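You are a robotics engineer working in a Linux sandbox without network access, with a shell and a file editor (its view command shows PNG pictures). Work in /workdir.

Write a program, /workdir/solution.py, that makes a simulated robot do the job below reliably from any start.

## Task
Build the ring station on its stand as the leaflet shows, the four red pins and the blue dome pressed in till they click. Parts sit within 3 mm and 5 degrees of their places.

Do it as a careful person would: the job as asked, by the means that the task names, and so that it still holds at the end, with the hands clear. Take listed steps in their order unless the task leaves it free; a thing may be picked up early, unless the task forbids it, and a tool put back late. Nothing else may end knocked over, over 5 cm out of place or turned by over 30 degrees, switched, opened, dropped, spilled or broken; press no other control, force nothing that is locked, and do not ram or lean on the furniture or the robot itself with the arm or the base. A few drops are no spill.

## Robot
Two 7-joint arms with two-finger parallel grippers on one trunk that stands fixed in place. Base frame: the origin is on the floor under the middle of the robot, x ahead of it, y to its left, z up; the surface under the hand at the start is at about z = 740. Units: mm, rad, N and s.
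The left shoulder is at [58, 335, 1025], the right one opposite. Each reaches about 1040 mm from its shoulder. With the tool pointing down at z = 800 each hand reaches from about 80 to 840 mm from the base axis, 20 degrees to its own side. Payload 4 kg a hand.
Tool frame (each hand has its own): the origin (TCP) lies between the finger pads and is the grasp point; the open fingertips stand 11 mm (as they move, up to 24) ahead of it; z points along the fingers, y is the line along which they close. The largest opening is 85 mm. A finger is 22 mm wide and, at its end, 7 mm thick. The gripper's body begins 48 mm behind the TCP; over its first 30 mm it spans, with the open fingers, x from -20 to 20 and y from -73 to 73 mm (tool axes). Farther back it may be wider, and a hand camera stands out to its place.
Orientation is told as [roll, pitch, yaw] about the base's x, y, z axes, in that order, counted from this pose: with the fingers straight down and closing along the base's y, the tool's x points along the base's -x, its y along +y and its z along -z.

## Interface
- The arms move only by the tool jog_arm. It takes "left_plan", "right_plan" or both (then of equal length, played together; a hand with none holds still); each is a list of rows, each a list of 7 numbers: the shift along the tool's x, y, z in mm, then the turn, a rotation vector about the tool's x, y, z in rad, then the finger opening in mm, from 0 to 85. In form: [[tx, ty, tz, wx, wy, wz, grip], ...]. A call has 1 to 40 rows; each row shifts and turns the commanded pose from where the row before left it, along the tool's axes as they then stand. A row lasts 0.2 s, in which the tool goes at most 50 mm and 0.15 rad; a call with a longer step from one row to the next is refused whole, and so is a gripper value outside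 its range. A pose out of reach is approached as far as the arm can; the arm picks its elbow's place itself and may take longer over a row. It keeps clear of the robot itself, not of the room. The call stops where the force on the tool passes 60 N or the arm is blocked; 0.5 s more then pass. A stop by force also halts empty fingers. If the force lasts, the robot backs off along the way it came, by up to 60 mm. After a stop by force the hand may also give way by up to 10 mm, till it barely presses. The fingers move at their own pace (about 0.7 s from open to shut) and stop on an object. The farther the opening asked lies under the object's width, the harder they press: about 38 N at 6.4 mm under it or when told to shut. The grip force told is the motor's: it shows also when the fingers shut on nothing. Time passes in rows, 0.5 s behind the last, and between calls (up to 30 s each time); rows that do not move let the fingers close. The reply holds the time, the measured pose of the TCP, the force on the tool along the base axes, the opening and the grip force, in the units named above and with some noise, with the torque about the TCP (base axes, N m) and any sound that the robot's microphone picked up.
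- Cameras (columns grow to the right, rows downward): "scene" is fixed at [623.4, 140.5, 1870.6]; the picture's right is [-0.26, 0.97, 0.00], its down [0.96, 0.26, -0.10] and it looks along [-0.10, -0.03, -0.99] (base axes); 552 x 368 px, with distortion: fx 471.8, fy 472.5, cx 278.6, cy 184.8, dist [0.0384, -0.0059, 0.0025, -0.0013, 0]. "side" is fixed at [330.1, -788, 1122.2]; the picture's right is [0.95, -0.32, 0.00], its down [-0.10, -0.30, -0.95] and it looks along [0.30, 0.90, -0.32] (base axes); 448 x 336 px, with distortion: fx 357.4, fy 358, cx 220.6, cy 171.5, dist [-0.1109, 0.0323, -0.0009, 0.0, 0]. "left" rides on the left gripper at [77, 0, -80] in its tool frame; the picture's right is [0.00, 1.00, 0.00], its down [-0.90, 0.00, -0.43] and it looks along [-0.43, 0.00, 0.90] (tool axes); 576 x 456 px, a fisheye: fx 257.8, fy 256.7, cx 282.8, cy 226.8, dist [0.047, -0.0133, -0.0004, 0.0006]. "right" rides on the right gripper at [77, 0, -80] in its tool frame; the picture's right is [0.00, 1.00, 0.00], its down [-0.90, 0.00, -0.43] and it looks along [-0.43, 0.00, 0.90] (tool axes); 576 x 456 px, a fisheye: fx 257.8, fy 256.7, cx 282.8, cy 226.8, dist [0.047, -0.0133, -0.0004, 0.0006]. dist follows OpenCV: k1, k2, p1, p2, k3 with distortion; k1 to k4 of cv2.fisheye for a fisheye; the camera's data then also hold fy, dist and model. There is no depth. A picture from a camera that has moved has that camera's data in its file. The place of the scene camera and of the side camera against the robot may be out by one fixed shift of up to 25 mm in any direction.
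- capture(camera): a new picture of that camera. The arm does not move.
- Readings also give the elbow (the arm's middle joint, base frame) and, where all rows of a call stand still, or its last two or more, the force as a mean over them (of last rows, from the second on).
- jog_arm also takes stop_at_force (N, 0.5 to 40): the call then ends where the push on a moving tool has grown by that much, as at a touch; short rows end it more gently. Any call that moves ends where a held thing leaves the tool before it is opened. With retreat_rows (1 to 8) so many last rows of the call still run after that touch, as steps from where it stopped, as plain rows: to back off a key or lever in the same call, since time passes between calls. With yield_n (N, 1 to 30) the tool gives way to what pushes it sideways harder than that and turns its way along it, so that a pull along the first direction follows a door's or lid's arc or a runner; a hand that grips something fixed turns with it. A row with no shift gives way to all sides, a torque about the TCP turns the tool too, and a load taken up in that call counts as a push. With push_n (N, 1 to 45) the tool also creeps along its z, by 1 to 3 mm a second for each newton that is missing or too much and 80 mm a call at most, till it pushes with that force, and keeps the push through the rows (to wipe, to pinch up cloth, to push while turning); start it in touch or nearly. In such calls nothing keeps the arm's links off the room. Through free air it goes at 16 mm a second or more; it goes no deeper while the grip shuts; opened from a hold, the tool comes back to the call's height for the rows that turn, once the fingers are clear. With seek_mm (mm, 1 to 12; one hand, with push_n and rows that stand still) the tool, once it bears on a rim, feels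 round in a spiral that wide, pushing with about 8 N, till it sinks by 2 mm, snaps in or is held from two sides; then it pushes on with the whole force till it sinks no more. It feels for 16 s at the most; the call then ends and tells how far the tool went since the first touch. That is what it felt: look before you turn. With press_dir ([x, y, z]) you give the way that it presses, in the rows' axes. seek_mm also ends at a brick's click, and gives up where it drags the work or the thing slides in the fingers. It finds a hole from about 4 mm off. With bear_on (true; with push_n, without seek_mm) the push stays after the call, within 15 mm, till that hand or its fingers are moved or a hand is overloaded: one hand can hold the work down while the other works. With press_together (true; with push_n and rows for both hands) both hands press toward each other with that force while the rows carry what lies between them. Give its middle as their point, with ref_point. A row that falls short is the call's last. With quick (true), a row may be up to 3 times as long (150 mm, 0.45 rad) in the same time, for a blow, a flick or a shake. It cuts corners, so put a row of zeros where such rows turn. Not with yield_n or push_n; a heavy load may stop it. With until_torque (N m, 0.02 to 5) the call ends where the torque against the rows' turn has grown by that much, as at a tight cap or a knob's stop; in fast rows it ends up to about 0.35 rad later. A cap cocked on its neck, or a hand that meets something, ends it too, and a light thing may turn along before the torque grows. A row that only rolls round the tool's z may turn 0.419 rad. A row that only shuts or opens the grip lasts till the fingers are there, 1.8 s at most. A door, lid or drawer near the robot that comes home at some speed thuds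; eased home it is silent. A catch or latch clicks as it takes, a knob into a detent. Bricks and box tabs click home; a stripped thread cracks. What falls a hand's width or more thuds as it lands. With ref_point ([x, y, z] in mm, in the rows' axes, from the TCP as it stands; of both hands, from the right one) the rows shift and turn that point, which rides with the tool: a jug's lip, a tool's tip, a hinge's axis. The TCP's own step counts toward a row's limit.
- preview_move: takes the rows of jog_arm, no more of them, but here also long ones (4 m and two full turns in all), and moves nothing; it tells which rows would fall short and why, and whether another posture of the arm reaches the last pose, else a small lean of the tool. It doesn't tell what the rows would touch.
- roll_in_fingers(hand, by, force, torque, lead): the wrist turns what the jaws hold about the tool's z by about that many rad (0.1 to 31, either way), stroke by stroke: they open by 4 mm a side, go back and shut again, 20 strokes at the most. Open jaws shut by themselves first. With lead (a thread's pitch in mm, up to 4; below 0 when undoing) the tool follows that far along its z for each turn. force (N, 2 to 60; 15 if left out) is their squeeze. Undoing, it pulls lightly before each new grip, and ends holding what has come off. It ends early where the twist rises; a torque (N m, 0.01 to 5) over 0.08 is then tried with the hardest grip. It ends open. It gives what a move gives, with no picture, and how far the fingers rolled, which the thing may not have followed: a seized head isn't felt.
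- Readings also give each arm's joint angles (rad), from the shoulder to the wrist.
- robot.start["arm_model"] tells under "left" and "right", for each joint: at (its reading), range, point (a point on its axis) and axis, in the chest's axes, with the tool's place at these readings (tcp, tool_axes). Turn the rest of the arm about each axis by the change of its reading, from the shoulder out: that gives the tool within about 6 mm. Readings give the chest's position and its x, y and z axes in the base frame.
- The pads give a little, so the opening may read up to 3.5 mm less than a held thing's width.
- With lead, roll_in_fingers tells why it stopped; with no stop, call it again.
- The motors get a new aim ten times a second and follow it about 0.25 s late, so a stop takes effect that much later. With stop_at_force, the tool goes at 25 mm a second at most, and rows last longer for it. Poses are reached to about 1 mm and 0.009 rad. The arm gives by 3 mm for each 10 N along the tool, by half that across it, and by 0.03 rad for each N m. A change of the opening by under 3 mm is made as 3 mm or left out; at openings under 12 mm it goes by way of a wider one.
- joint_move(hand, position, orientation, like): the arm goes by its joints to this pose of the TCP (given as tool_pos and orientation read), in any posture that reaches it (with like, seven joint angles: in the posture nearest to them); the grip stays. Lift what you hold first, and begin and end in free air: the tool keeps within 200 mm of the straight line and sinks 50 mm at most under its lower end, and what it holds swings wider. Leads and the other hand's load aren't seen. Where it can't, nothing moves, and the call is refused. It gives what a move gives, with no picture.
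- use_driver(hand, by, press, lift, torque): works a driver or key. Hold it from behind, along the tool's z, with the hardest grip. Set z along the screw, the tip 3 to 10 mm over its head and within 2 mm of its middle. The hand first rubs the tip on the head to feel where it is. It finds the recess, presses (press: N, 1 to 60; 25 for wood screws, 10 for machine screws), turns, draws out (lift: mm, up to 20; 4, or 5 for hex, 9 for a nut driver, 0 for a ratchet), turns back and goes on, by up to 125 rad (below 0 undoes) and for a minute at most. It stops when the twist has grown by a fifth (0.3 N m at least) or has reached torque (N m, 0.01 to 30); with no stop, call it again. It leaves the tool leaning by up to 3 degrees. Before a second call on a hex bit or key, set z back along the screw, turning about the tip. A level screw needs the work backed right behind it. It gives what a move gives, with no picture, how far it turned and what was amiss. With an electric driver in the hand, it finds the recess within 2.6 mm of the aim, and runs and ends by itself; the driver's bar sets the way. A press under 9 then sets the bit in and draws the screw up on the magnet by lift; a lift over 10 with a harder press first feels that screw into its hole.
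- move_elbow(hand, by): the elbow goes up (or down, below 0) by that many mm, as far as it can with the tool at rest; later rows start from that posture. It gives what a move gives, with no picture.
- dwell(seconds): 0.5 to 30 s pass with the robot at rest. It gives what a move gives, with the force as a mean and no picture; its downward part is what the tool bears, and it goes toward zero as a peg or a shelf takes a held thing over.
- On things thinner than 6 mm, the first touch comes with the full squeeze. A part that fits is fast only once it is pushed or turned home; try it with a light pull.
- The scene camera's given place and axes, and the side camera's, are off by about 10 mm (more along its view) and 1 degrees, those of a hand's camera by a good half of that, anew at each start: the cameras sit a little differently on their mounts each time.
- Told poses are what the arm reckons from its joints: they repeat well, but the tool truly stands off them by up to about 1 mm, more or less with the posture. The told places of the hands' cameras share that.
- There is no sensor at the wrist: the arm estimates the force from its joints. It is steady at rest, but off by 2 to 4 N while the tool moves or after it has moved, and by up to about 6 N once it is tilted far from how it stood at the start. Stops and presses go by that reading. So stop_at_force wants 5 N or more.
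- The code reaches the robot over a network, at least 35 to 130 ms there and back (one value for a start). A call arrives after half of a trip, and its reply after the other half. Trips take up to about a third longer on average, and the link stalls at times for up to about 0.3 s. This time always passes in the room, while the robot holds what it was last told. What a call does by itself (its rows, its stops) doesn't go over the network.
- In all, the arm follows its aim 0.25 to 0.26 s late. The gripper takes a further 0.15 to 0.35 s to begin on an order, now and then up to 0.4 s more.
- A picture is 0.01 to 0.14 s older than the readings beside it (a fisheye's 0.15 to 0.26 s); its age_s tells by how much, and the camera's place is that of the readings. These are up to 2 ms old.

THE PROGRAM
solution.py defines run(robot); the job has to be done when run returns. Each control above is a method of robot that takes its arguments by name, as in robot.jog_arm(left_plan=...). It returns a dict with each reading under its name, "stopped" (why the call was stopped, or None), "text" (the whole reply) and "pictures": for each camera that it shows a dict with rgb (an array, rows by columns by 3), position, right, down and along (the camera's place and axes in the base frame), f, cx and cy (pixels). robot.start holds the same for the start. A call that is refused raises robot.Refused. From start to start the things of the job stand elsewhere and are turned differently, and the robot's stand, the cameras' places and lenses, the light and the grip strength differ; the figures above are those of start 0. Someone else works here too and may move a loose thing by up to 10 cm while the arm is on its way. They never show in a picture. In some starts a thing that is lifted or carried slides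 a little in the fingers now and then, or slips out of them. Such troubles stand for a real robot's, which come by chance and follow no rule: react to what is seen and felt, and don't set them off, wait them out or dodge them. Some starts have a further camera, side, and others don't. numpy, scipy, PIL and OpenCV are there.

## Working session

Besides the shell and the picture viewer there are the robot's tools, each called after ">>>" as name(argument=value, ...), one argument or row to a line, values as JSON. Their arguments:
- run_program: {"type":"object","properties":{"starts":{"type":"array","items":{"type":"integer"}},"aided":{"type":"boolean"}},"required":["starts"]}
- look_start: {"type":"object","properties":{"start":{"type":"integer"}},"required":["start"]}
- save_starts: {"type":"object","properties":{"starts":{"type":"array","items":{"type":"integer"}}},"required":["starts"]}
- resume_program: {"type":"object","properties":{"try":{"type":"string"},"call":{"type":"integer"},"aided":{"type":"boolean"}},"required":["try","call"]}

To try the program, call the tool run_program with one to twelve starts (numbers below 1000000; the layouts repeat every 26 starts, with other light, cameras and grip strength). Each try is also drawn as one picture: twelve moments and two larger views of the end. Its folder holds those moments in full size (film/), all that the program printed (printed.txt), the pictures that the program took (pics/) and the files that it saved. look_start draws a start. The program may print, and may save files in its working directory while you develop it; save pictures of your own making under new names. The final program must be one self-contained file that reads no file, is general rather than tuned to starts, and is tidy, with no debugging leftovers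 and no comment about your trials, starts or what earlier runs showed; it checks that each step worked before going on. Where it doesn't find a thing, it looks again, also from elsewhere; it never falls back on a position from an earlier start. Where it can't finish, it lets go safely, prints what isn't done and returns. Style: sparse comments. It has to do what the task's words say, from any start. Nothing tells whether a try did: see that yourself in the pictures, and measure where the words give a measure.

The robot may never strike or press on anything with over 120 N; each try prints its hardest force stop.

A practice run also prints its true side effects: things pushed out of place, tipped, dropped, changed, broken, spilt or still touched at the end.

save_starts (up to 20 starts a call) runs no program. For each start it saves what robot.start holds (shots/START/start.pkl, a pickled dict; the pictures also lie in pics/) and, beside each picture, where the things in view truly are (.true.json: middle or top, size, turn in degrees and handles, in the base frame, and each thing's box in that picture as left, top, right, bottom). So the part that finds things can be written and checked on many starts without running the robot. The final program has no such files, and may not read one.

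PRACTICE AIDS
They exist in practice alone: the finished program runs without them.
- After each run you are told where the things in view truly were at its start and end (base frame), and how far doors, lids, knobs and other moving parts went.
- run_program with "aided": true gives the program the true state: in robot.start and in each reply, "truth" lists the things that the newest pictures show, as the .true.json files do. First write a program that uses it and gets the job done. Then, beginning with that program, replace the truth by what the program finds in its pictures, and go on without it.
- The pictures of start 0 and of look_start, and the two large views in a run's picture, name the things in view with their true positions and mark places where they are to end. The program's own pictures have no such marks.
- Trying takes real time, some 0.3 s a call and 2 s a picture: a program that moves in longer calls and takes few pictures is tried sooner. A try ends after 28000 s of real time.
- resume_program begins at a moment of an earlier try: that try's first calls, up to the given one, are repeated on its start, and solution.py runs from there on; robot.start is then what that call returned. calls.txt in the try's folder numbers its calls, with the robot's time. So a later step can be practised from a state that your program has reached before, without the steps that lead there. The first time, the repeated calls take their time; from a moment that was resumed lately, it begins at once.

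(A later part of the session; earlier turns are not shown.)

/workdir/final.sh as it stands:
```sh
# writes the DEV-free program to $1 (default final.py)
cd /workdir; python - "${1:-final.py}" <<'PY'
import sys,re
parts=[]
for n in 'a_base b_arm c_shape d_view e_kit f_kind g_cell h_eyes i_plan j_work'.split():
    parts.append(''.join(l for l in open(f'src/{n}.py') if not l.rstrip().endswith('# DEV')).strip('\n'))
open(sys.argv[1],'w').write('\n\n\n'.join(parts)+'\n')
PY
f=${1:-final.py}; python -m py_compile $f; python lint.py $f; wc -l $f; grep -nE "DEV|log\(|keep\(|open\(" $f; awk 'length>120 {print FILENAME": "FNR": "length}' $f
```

>>> run_program(
  starts=[177,178,179,180,181,182,183,184,185,186],
)

```text
start 177: the program ran to its end; ended at 911 s after 536 calls; force stops 0; side effects: none; picture: runs/041_start177/film.png
truly, at the start (base frame, mm): grey curved beam middle [577.0, 190.0, 755.0], turned 132.0 degrees; white curved beam middle [539.0, -245.0, 756.0], turned -87.0 degrees; grey curved beam middle [380.0, 90.0, 746.0], turned -36.0 degrees; white curved beam middle [464.0, -88.0, 753.0], turned -107.0 degrees; grey curved beam middle [667.0, 141.0, 755.0], turned -89.0 degrees; white curved beam middle [694.0, -541.0, 747.0], turned 19.0 degrees; grey curved beam middle [731.0, 143.0, 755.0], turned -93.0 degrees; white curved beam middle [697.0, -217.0, 756.0], turned 46.0 degrees; spoke cross middle [750.0, 365.0, 756.0], turned -122.0 degrees; striped drum middle [508.0, 354.0, 762.0], turned -168.0 degrees; red pin middle [512.0, -373.0, 756.0], turned 172.0 degrees; red pin middle [475.0, -236.0, 751.0], turned -150.0 degrees; red pin middle [595.0, -321.0, 756.0], turned 118.0 degrees; red pin middle [758.0,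 -385.0, 756.0], turned 175.0 degrees; blue dome middle [624.0, -437.0, 760.0], turned 141.0 degrees; ring stand middle [623.0, -50.0, 788.0], turned -90.0 degrees
truly, at the end (base frame, mm): grey curved beam middle [574.0, -99.0, 787.0], turned 135.0 degrees; white curved beam middle [623.0, -119.0, 801.0], turned -180.0 degrees; grey curved beam middle [673.0, -99.0, 787.0], turned -135.0 degrees; white curved beam middle [693.0, -50.0, 801.0], turned -90.0 degrees; grey curved beam middle [574.0, -1.0, 787.0], turned 45.0 degrees; white curved beam middle [554.0, -50.0, 801.0], turned 90.0 degrees; grey curved beam middle [672.0, -1.0, 787.0], turned -45.0 degrees; white curved beam middle [623.0, 19.0, 801.0], turned 0.0 degrees; spoke cross middle [623.0, -50.0, 788.0], turned -180.0 degrees; striped drum middle [623.0, -50.0, 807.0], turned 148.0 degrees; red pin middle [690.0, -5.0, 796.0], turned 169.0 degrees; red pin middle [557.0, -95.0, 796.0], turned 72.0 degrees; red pin middle [578.0, 16.0, 796.0], turned -112.0 degrees; red pin middle [668.0, -116.0, 796.0], turned 173.0 degrees; blue dome middle [623.0, -50.0, 831.0], turned -175.0 degrees

start 178: the program ran to its end; ended at 1023 s after 613 calls; force stops 0; side effects: none; picture: runs/041_start178/film.png
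truly, at the start (base frame, mm): grey curved beam middle [539.0, 289.0, 755.0], turned -87.0 degrees; white curved beam middle [465.0, -173.0, 754.0], turned -76.0 degrees; grey curved beam middle [603.0, 294.0, 755.0], turned -92.0 degrees; white curved beam middle [603.0, -90.0, 756.0], turned -92.0 degrees; grey curved beam middle [667.0, 291.0, 755.0], turned -89.0 degrees; white curved beam middle [542.0, -183.0, 756.0], turned 87.0 degrees; grey curved beam middle [731.0, 293.0, 755.0], turned -93.0 degrees; white curved beam middle [818.0, -223.0, 753.0], turned 12.0 degrees; spoke cross middle [664.0, 510.0, 756.0], turned -148.0 degrees; striped drum middle [497.0, 400.0, 762.0], turned -72.0 degrees; red pin middle [520.0, -299.0, 756.0], turned 156.0 degrees; red pin middle [755.0, -295.0, 756.0], turned -170.0 degrees; red pin middle [669.0, -332.0, 747.0], turned -81.0 degrees; red pin middle [609.0, -226.0, 756.0], turned 100.0 degrees; blue dome middle [622.0, -316.0, 760.0], turned -115.0 degrees; ring stand middle [623.0, 100.0, 788.0], turned -90.0 degrees
truly, at the end (base frame, mm): grey curved beam middle [673.0, 149.0, 787.0], turned -45.0 degrees; white curved beam middle [623.0, 170.0, 801.0], turned 0.0 degrees; grey curved beam middle [672.0, 51.0, 787.0], turned -135.0 degrees; white curved beam middle [693.0, 100.0, 801.0], turned -90.0 degrees; grey curved beam middle [575.0, 150.0, 787.0], turned 45.0 degrees; white curved beam middle [623.0, 31.0, 801.0], turned 180.0 degrees; grey curved beam middle [574.0, 51.0, 787.0], turned 135.0 degrees; white curved beam middle [554.0, 100.0, 801.0], turned 90.0 degrees; spoke cross middle [623.0, 100.0, 788.0], turned 180.0 degrees; striped drum middle [624.0, 100.0, 807.0], turned -99.0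 degrees; red pin middle [690.0, 145.0, 796.0], turned -108.0 degrees; red pin middle [579.0, 167.0, 796.0], turned -152.0 degrees; red pin middle [557.0, 56.0, 796.0], turned -117.0 degrees; red pin middle [668.0, 34.0, 796.0], turned -132.0 degrees; blue dome middle [623.0, 100.0, 831.0], turned -112.0 degrees

start 179: the program ran to its end; ended at 1020 s after 591 calls; force stops 0; side effects: none; picture: runs/041_start179/film.png
truly, at the start (base frame, mm): grey curved beam middle [477.0, 105.0, 751.0], turned -172.0 degrees; white curved beam middle [589.0, -95.0, 756.0], turned -87.0 degrees; grey curved beam middle [825.0, 459.0, 755.0], turned -108.0 degrees; white curved beam middle [702.0, -138.0, 756.0], turned -95.0 degrees; grey curved beam middle [704.0, 314.0, 755.0], turned 74.0 degrees; white curved beam middle [502.0, -4.0, 752.0], turned 55.0 degrees; grey curved beam middle [781.0, 293.0, 755.0], turned -93.0 degrees; white curved beam middle [781.0, -91.0, 756.0], turned -93.0 degrees; spoke cross middle [668.0, 490.0, 756.0], turned 20.0 degrees; striped drum middle [467.0, 237.0, 753.0], turned 73.0 degrees; red pin middle [669.0, -293.0, 756.0], turned -130.0 degrees; red pin middle [764.0, -316.0, 753.0], turned -118.0 degrees; red pin middle [749.0, -333.0, 750.0], turned -93.0 degrees; red pin middle [815.0, 26.0, 756.0], turned 103.0 degrees; blue dome middle [585.0, -265.0, 760.0], turned 171.0 degrees; ring stand middle [673.0, 100.0, 788.0], turned -90.0 degrees
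truly, at the end (base frame, mm): grey curved beam middle [722.0, 148.0, 787.0], turned -45.0 degrees; white curved beam middle [673.0, 30.0, 801.0], turned 180.0 degrees; grey curved beam middle [722.0, 50.0, 787.0], turned -135.0 degrees; white curved beam middle [603.0, 99.0, 801.0], turned 90.0 degrees; grey curved beam middle [624.0, 50.0, 787.0], turned 135.0 degrees; white curved beam middle [673.0, 169.0, 801.0], turned 0.0 degrees; grey curved beam middle [624.0, 149.0, 787.0], turned 45.0 degrees; white curved beam middle [742.0, 99.0, 801.0], turned -90.0 degrees; spoke cross middle [673.0, 99.0, 788.0], turned 0.0 degrees; striped drum middle [673.0, 99.0, 807.0], turned 72.0 degrees; red pin middle [606.0, 55.0, 796.0], turned -109.0 degrees; red pin middle [717.0, 33.0, 796.0], turned 146.0 degrees; red pin middle [739.0, 144.0, 796.0], turned 102.0 degrees; red pin middle [628.0, 166.0, 796.0], turned 87.0 degrees; blue dome middle [673.0, 99.0, 831.0], turned -9.0 degrees

start 180: the program ran to its end; ended at 933 s after 582 calls; force stops 0; side effects: none; picture: runs/041_start180/film.png
truly, at the start (base frame, mm): grey curved beam middle [539.0, 139.0, 755.0], turned -87.0 degrees; white curved beam middle [447.0, -32.0, 753.0], turned -17.0 degrees; grey curved beam middle [417.0, 184.0, 746.0], turned -130.0 degrees; white curved beam middle [469.0, -260.0, 753.0], turned 91.0 degrees; grey curved beam middle [667.0, 141.0, 755.0], turned -89.0 degrees; white curved beam middle [581.0, -258.0, 756.0], turned 22.0 degrees; grey curved beam middle [737.0, 179.0, 755.0], turned 109.0 degrees; white curved beam middle [814.0, -406.0, 752.0], turned -137.0 degrees; spoke cross middle [736.0, 368.0, 756.0], turned 36.0 degrees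; striped drum middle [490.0, 312.0, 762.0], turned 115.0 degrees; red pin middle [621.0, -197.0, 756.0], turned 100.0 degrees; red pin middle [715.0, -461.0, 756.0], turned -118.0 degrees; red pin middle [637.0, -468.0, 752.0], turned -92.0 degrees; red pin middle [757.0, -267.0, 756.0], turned 93.0 degrees; blue dome middle [514.0, -406.0, 760.0], turned 39.0 degrees; project board middle [628.0, -50.0, 762.0], turned -90.0 degrees
truly, at the end (base frame, mm): grey curved beam middle [672.0, -99.0, 787.0], turned -135.0 degrees; white curved beam middle [623.0, -119.0, 801.0], turned 180.0 degrees; grey curved beam middle [673.0, -1.0, 787.0], turned -45.0 degrees; white curved beam middle [554.0, -50.0, 801.0], turned 90.0 degrees; grey curved beam middle [575.0, -1.0, 787.0], turned 45.0 degrees; white curved beam middle [624.0, 19.0, 801.0], turned 0.0 degrees; grey curved beam middle [574.0, -99.0, 787.0], turned 135.0 degrees; white curved beam middle [693.0, -50.0, 801.0], turned -90.0 degrees; spoke cross middle [623.0, -50.0, 788.0], turned 0.0 degrees; striped drum middle [623.0, -50.0, 807.0], turned 69.0 degrees; red pin middle [690.0, -5.0, 796.0], turned 169.0 degrees; red pin middle [579.0, 17.0, 796.0], turned -99.0 degrees; red pin middle [557.0, -94.0, 796.0], turned 119.0 degrees; red pin middle [668.0, -116.0, 796.0], turned -177.0 degrees; blue dome middle [623.0, -50.0, 831.0], turned 61.0 degrees

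start 181: the program ran to its end; ended at 985 s after 578 calls; force stops 0; side effects: none; picture: runs/041_start181/film.png
truly, at the start (base frame, mm): grey curved beam middle [487.0, 247.0, 755.0], turned -19.0 degrees; white curved beam middle [539.0, -95.0, 756.0], turned -87.0 degrees; grey curved beam middle [575.0, 401.0, 755.0], turned 168.0 degrees; white curved beam middle [611.0, -297.0, 756.0], turned -125.0 degrees; grey curved beam middle [667.0, 291.0, 755.0], turned -89.0 degrees; white curved beam middle [428.0, -83.0, 747.0], turned -148.0 degrees; grey curved beam middle [501.0, 505.0, 755.0], turned -11.0 degrees; white curved beam middle [419.0, 53.0, 747.0], turned -74.0 degrees; spoke cross middle [757.0, 459.0, 756.0], turned 21.0 degrees; striped drum middle [427.0, 331.0, 753.0], turned -131.0 degrees; red pin middle [525.0, -241.0, 756.0], turned -160.0 degrees; red pin middle [739.0, -58.0, 756.0], turned -179.0 degrees; red pin middle [751.0, -314.0, 756.0], turned -84.0 degrees; red pin middle [742.0, -151.0, 756.0], turned -169.0 degrees; blue dome middle [785.0, -224.0, 758.0], turned -169.0 degrees; project board middle [628.0, 100.0, 762.0], turned -90.0 degrees
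truly, at the end (base frame, mm): grey curved beam middle [673.0, 149.0, 787.0], turned -45.0 degrees; white curved beam middle [693.0, 100.0, 801.0], turned -90.0 degrees; grey curved beam middle [575.0, 51.0, 787.0], turned 135.0 degrees; white curved beam middle [554.0, 100.0, 801.0], turned 90.0 degrees; grey curved beam middle [673.0, 51.0, 787.0], turned -135.0 degrees; white curved beam middle [623.0, 30.0, 801.0], turned -180.0 degrees; grey curved beam middle [575.0, 149.0, 787.0], turned 45.0 degrees; white curved beam middle [623.0, 169.0, 801.0], turned 0.0 degrees; spoke cross middle [624.0, 100.0, 788.0], turned 1.0 degrees; striped drum middle [624.0, 99.0, 807.0], turned -152.0 degrees; red pin middle [690.0, 145.0, 796.0], turned -178.0 degrees; red pin middle [668.0, 34.0, 796.0], turned -131.0 degrees; red pin middle [557.0, 55.0, 796.0], turned -102.0 degrees; red pin middle [579.0, 166.0, 796.0], turned 173.0 degrees; blue dome middle [624.0, 100.0, 831.0], turned -104.0 degrees

start 182: the program ran to its end; ended at 1110 s after 629 calls; force stops 0; side effects: none; picture: runs/041_start182/film.png
truly, at the start (base frame, mm): grey curved beam middle [550.0, 299.0, 755.0], turned 80.0 degrees; white curved beam middle [848.0, -182.0, 747.0], turned 146.0 degrees; grey curved beam middle [454.0, 189.0, 746.0], turned -99.0 degrees; white curved beam middle [631.0, -47.0, 756.0], turned -6.0 degrees; grey curved beam middle [527.0, 518.0, 755.0], turned 128.0 degrees; white curved beam middle [493.0, -139.0, 756.0], turned -43.0 degrees; grey curved beam middle [669.0, 324.0, 755.0], turned 149.0 degrees; white curved beam middle [731.0, -91.0, 756.0], turned -93.0 degrees; spoke cross middle [688.0, 490.0, 756.0], turned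 118.0 degrees; striped drum middle [461.0, 302.0, 758.0], turned 73.0 degrees; red pin middle [668.0, -351.0, 747.0], turned -74.0 degrees; red pin middle [760.0, -328.0, 750.0], turned -59.0 degrees; red pin middle [714.0, -330.0, 747.0], turned -73.0 degrees; red pin middle [818.0, -274.0, 747.0], turned -102.0 degrees; blue dome middle [614.0, -304.0, 760.0], turned 47.0 degrees; ring stand middle [623.0, 100.0, 788.0], turned -90.0 degrees
truly, at the end (base frame, mm): grey curved beam middle [672.0, 151.0, 787.0], turned -45.0 degrees; white curved beam middle [693.0, 102.0, 801.0], turned -89.0 degrees; grey curved beam middle [574.0, 150.0, 787.0], turned 46.0 degrees; white curved beam middle [623.0, 171.0, 801.0], turned 1.0 degrees; grey curved beam middle [673.0, 53.0, 787.0], turned -135.0 degrees; white curved beam middle [624.0, 32.0, 801.0], turned -179.0 degrees; grey curved beam middle [575.0, 52.0, 787.0], turned 135.0 degrees; white curved beam middle [554.0, 101.0, 801.0], turned 91.0 degrees; spoke cross middle [624.0, 101.0, 788.0], turned 91.0 degrees; striped drum middle [624.0, 101.0, 807.0], turned 52.0 degrees; red pin middle [578.0, 167.0, 796.0], turned -175.0 degrees; red pin middle [669.0, 35.0, 796.0], turned 101.0 degrees; red pin middle [690.0, 147.0, 796.0], turned 59.0 degrees; red pin middle [558.0, 56.0, 796.0], turned -92.0 degrees; blue dome middle [624.0, 101.0, 831.0], turned -41.0 degrees

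start 183: the program ran to its end; ended at 992 s after 581 calls; force stops 0; side effects: none; picture: runs/041_start183/film.png
truly, at the start (base frame, mm): grey curved beam middle [499.0, 21.0, 753.0], turned 179.0 degrees; white curved beam middle [508.0, -260.0, 754.0], turned 164.0 degrees; grey curved beam middle [508.0, 124.0, 751.0], turned 73.0 degrees; white curved beam middle [485.0, -120.0, 747.0], turned -110.0 degrees; grey curved beam middle [682.0, 348.0, 755.0], turned 87.0 degrees; white curved beam middle [764.0, -521.0, 747.0], turned -176.0 degrees; grey curved beam middle [756.0, 186.0, 755.0], turned -179.0 degrees; white curved beam middle [890.0, -344.0, 747.0], turned 88.0 degrees; spoke cross middle [805.0, 337.0, 756.0], turned -111.0 degrees; striped drum middle [630.0, 158.0, 762.0], turned -120.0 degrees; red pin middle [640.0, -366.0, 756.0], turned -53.0 degrees; red pin middle [536.0, -354.0, 756.0], turned -17.0 degrees; red pin middle [578.0, -386.0, 756.0], turned -17.0 degrees; red pin middle [586.0, -464.0, 753.0], turned -57.0 degrees; blue dome middle [645.0, -320.0, 760.0], turned -76.0 degrees; project board middle [678.0, -50.0, 762.0], turned -90.0 degrees
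truly, at the end (base frame, mm): grey curved beam middle [624.0, -1.0, 787.0], turned 45.0 degrees; white curved beam middle [604.0, -50.0, 801.0], turned 90.0 degrees; grey curved beam middle [723.0, -98.0, 787.0], turned -134.0 degrees; white curved beam middle [674.0, -119.0, 801.0], turned -180.0 degrees; grey curved beam middle [722.0, 0.0, 787.0], turned -45.0 degrees; white curved beam middle [743.0, -49.0, 801.0], turned -89.0 degrees; grey curved beam middle [625.0, -99.0, 787.0], turned 135.0 degrees; white curved beam middle [673.0, 20.0, 801.0], turned 0.0 degrees; spoke cross middle [674.0, -50.0, 788.0], turned -89.0 degrees; striped drum middle [674.0, -49.0, 807.0], turned -8.0 degrees; red pin middle [739.0, -4.0, 796.0], turned 149.0 degrees; red pin middle [628.0, 16.0, 796.0], turned 124.0 degrees; red pin middle [607.0, -95.0, 796.0], turned 116.0 degrees; red pin middle [718.0, -116.0, 796.0], turned -110.0 degrees; blue dome middle [673.0, -50.0, 831.0], turned -54.0 degrees

start 184: the program ran to its end; ended at 1022 s after 598 calls; force stops 0; side effects: none; picture: runs/041_start184/film.png
truly, at the start (base frame, mm): grey curved beam middle [468.0, 25.0, 753.0], turned -101.0 degrees; white curved beam middle [516.0, -166.0, 756.0], turned 118.0 degrees; grey curved beam middle [489.0, 432.0, 755.0], turned -72.0 degrees; white curved beam middle [604.0, -214.0, 756.0], turned -78.0 degrees; grey curved beam middle [667.0, 241.0, 755.0], turned -89.0 degrees; white curved beam middle [667.0, -143.0, 756.0], turned -89.0 degrees; grey curved beam middle [592.0, 394.0, 755.0], turned 61.0 degrees; white curved beam middle [834.0, -341.0, 747.0], turned 80.0 degrees; spoke cross middle [745.0, 393.0, 756.0], turned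 -176.0 degrees; striped drum middle [467.0, 293.0, 759.0], turned -114.0 degrees; red pin middle [497.0, -78.0, 756.0], turned 18.0 degrees; red pin middle [495.0, -274.0, 756.0], turned 71.0 degrees; red pin middle [627.0, -358.0, 756.0], turned 63.0 degrees; red pin middle [677.0, -352.0, 756.0], turned 114.0 degrees; blue dome middle [494.0, -328.0, 760.0], turned -147.0 degrees; ring stand middle [623.0, 50.0, 788.0], turned -90.0 degrees
truly, at the end (base frame, mm): grey curved beam middle [574.0, 99.0, 787.0], turned 45.0 degrees; white curved beam middle [623.0, -20.0, 801.0], turned 180.0 degrees; grey curved beam middle [672.0, 1.0, 787.0], turned -135.0 degrees; white curved beam middle [554.0, 50.0, 801.0], turned 90.0 degrees; grey curved beam middle [574.0, 1.0, 787.0], turned 135.0 degrees; white curved beam middle [623.0, 119.0, 801.0], turned 0.0 degrees; grey curved beam middle [673.0, 99.0, 787.0], turned -45.0 degrees; white curved beam middle [693.0, 50.0, 801.0], turned -90.0 degrees; spoke cross middle [624.0, 50.0, 788.0], turned 90.0 degrees; striped drum middle [624.0, 50.0, 807.0], turned -70.0 degrees; red pin middle [579.0, 116.0, 796.0], turned 67.0 degrees; red pin middle [557.0, 5.0, 796.0], turned -72.0 degrees; red pin middle [668.0, -16.0, 796.0], turned -161.0 degrees; red pin middle [690.0, 95.0, 796.0], turned 26.0 degrees; blue dome middle [623.0, 50.0, 831.0], turned -99.0 degrees

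start 185: the program ran to its end; ended at 1043 s after 618 calls; force stops 0; side effects: none; picture: runs/041_start185/film.png
truly, at the start (base frame, mm): grey curved beam middle [631.0, 358.0, 755.0], turned -49.0 degrees; white curved beam middle [479.0, -429.0, 756.0], turned -53.0 degrees; grey curved beam middle [488.0, -23.0, 755.0], turned 82.0 degrees; white curved beam middle [603.0, -240.0, 756.0], turned -92.0 degrees; grey curved beam middle [702.0, 109.0, 755.0], turned 30.0 degrees; white curved beam middle [397.0, -278.0, 747.0], turned -112.0 degrees; grey curved beam middle [461.0, 178.0, 752.0], turned 69.0 degrees; white curved beam middle [652.0, -489.0, 752.0], turned 161.0 degrees; spoke cross middle [798.0, 285.0, 754.0], turned 35.0 degrees; striped drum middle [470.0, 308.0, 759.0], turned 162.0 degrees; red pin middle [744.0, -201.0, 756.0], turned -171.0 degrees; red pin middle [702.0, -320.0, 756.0], turned 78.0 degrees; red pin middle [764.0, -423.0, 756.0], turned 140.0 degrees; red pin middle [562.0, -219.0, 756.0], turned -169.0 degrees; blue dome middle [678.0, -199.0, 760.0], turned -137.0 degrees; project board middle [628.0, -50.0, 762.0], turned -90.0 degrees
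truly, at the end (base frame, mm): grey curved beam middle [674.0, -1.0, 787.0], turned -45.0 degrees; white curved beam middle [624.0, 19.0, 801.0], turned 0.0 degrees; grey curved beam middle [575.0, -99.0, 787.0], turned 135.0 degrees; white curved beam middle [624.0, -120.0, 801.0], turned 180.0 degrees; grey curved beam middle [575.0, -1.0, 787.0], turned 45.0 degrees; white curved beam middle [555.0, -50.0, 801.0], turned 90.0 degrees; grey curved beam middle [673.0, -99.0, 787.0], turned -135.0 degrees; white curved beam middle [694.0, -50.0, 801.0], turned -90.0 degrees; spoke cross middle [624.0, -50.0, 788.0], turned 0.0 degrees; striped drum middle [623.0, -50.0, 807.0], turned 31.0 degrees; red pin middle [691.0, -6.0, 796.0], turned 168.0 degrees; red pin middle [669.0, -117.0, 796.0], turned 49.0 degrees; red pin middle [580.0, 16.0, 796.0], turned -175.0 degrees; red pin middle [558.0, -95.0, 796.0], turned 94.0 degrees; blue dome middle [624.0, -50.0, 831.0], turned -137.0 degrees

start 186: the program ran to its end; ended at 1171 s after 678 calls; force stops 0; side effects: none; picture: runs/041_start186/film.png
truly, at the start (base frame, mm): grey curved beam middle [537.0, 298.0, 755.0], turned 40.0 degrees; white curved beam middle [430.0, 121.0, 747.0], turned 85.0 degrees; grey curved beam middle [518.0, 166.0, 752.0], turned 89.0 degrees; white curved beam middle [628.0, -334.0, 754.0], turned 21.0 degrees; grey curved beam middle [717.0, 291.0, 755.0], turned -89.0 degrees; white curved beam middle [793.0, -125.0, 756.0], turned -101.0 degrees; grey curved beam middle [781.0, 293.0, 755.0], turned -93.0 degrees; white curved beam middle [868.0, -248.0, 753.0], turned -3.0 degrees; spoke cross middle [776.0, 485.0, 756.0], turned 63.0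 degrees; striped drum middle [519.0, 394.0, 759.0], turned -84.0 degrees; red pin middle [674.0, -130.0, 756.0], turned 92.0 degrees; red pin middle [746.0, -356.0, 747.0], turned -176.0 degrees; red pin middle [628.0, -142.0, 756.0], turned 49.0 degrees; red pin middle [504.0, -122.0, 747.0], turned -177.0 degrees; blue dome middle [570.0, -167.0, 760.0], turned 44.0 degrees; ring stand middle [673.0, 100.0, 788.0], turned -90.0 degrees
truly, at the end (base frame, mm): grey curved beam middle [624.0, 149.0, 787.0], turned 44.0 degrees; white curved beam middle [603.0, 101.0, 801.0], turned 89.0 degrees; grey curved beam middle [721.0, 50.0, 787.0], turned -135.0 degrees; white curved beam middle [671.0, 30.0, 801.0], turned 179.0 degrees; grey curved beam middle [623.0, 51.0, 787.0], turned 134.0 degrees; white curved beam middle [742.0, 99.0, 801.0], turned -90.0 degrees; grey curved beam middle [722.0, 148.0, 787.0], turned -45.0 degrees; white curved beam middle [673.0, 169.0, 801.0], turned 0.0 degrees; spoke cross middle [672.0, 100.0, 788.0], turned -1.0 degrees; striped drum middle [672.0, 101.0, 807.0], turned -19.0 degrees; red pin middle [716.0, 33.0, 796.0], turned -123.0 degrees; red pin middle [739.0, 144.0, 796.0], turned 101.0 degrees; red pin middle [605.0, 56.0, 796.0], turned -134.0 degrees; red pin middle [628.0, 167.0, 796.0], turned 64.0 degrees; blue dome middle [672.0, 100.0, 831.0], turned -161.0 degrees
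```

```bash
cd /workdir; cat > mis.py <<'E'
import sys,glob
for d in sorted(glob.glob('runs/%s_*'%sys.argv[1])):
    c=[l.split() for l in open(d+'/calls.txt')]
    t=[float(x[1]) for x in c]; n=[x[3] for x in c]
    out=[]
    for i in range(1,len(c)-1):
        j=i+1+(n[i+1]=='jog_arm')
        if n[i]=='dwell' and j<len(c) and n[j]=='dwell' and t[i]-t[i-1]>0.99 and 0.99<t[j]-t[j-1]<1.7 and i<len(c)-12:
            shots=sum(x=='capture' for x in n[:i])
            out.append('%.0fs(call %d, pic %d, after %s)'%(t[i],i+1,shots,n[i-1]))
    print(d.split('/')[1], *out)
E
python mis.py 041; echo; python mis.py 040 | head -3; sed -n 60,66p runs/041_start186/calls.txt; ls runs/041_start186/pics | head -8; ls runs/041_start186/pics | wc -l; cat runs/041_*/printed.txt | head
python - <<'E'
import cv2,glob,numpy as np
c=[]
for d in sorted(glob.glob('runs/041_*')):
    im=cv2.imread(sorted(glob.glob(d+'/film/*.png'))[-1]); im=cv2.resize(im,(420,280),interpolation=cv2.INTER_AREA)
    cv2.putText(im,d[-3:],(4,18),0,0.6,(0,255,255),2); c.append(im)
while len(c)%4: c.append(c[0]*0)
cv2.imwrite('v/ends.png',np.vstack([np.hstack(c[i:i+4]) for i in range(0,len(c),4)]))
E
```

```text
041_start177
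041_start178 463s(call 284, pic 60, after jog_arm)
041_start179 350s(call 202, pic 44, after capture) 762s(call 442, pic 74, after capture)
041_start180 669s(call 422, pic 71, after joint_move)
041_start181 718s(call 423, pic 70, after capture)
041_start182 570s(call 325, pic 61, after jog_arm) 682s(call 388, pic 69, after jog_arm)
041_start183 166s(call 97, pic 23, after jog_arm)
041_start184 129s(call 72, pic 19, after jog_arm) 721s(call 424, pic 69, after joint_move)
041_start185 633s(call 383, pic 67, after joint_move)
041_start186 247s(call 141, pic 33, after capture) 336s(call 198, pic 43, after jog_arm) 966s(call 563, pic 90, after jog_arm) 969s(call 565, pic 90, after jog_arm)

040_start1028 659s(call 406, pic 64, after capture) 660s(call 407, pic 64, after dwell)
040_start1033 347s(call 201, pic 42, after capture) 648s(call 386, pic 64, after jog_arm) 650s(call 387, pic 64, after dwell) 792s(call 468, pic 77, after capture) 793s(call 469, pic 77, after dwell) 795s(call 471, pic 77, after jog_arm) 808s(call 480, pic 78, after joint_move) 810s(call 481, pic 78, after dwell) 920s(call 533, pic 90, after joint_move) 922s(call 534, pic 90, after dwell)
040_start1041
60 116.4 s capture
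61 118.0 s jog_arm
62 119.0 s dwell
63 119.1 s capture
64 121.7 s jog_arm
65 122.8 s dwell
66 122.9 s capture
000_left.json
000_left.png
000_right.json
000_right.png
000_scene.json
000_scene.png
000_side.json
000_side.png
230
```

View /workdir/v/ends.png

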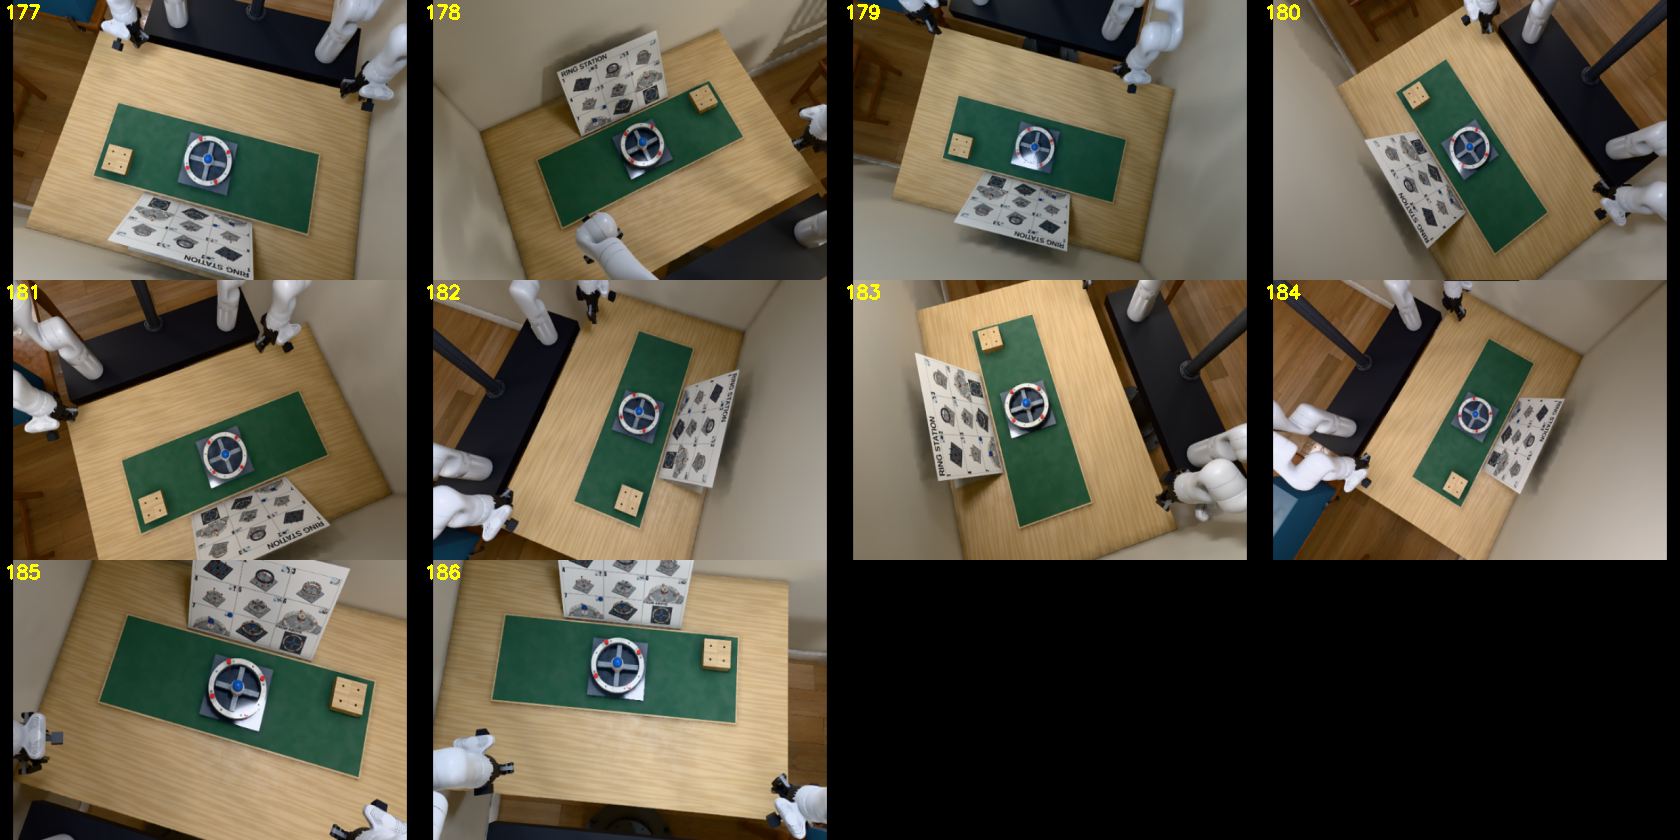

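```bash
cd /workdir; python - <<'E'
import sys;sys.path.insert(0,'/workdir');from sub import sub
sub('j_work','''                log('TROUBLE', mishap)  # DEV
''','''                log('TROUBLE', mishap)  # DEV
                print(f"Trying again, as {mishap}.")
''')
sub('h_eyes','''        except Trouble:
            import traceback; log('TROUBLE', traceback.format_exc())  # DEV
            if not retries:
                raise
''','''        except Trouble as mishap:
            import traceback; log('TROUBLE', traceback.format_exc())  # DEV
            if not retries:
                raise
            print(f"Trying again, as {mishap}.")
''')
E
sh final.sh solution.py; diff final_v3.py solution.py; cp solution.py final_v4.py; md5sum solution.py
```

```text
once: ['run']
unused shifted_poses {'row'}
1992 solution.py
430:        red, green, blue = np.log(sample(self.rgb, pixels) + 8).T
1387c1387
<         except Trouble:
---
>         except Trouble as mishap:
1389a1390
>             print(f"Trying again, as {mishap}.")
1965a1967
>                 print(f"Trying again, as {mishap}.")
53a0a7d6c089a2b56d8b9f49c72724bf  solution.py
```

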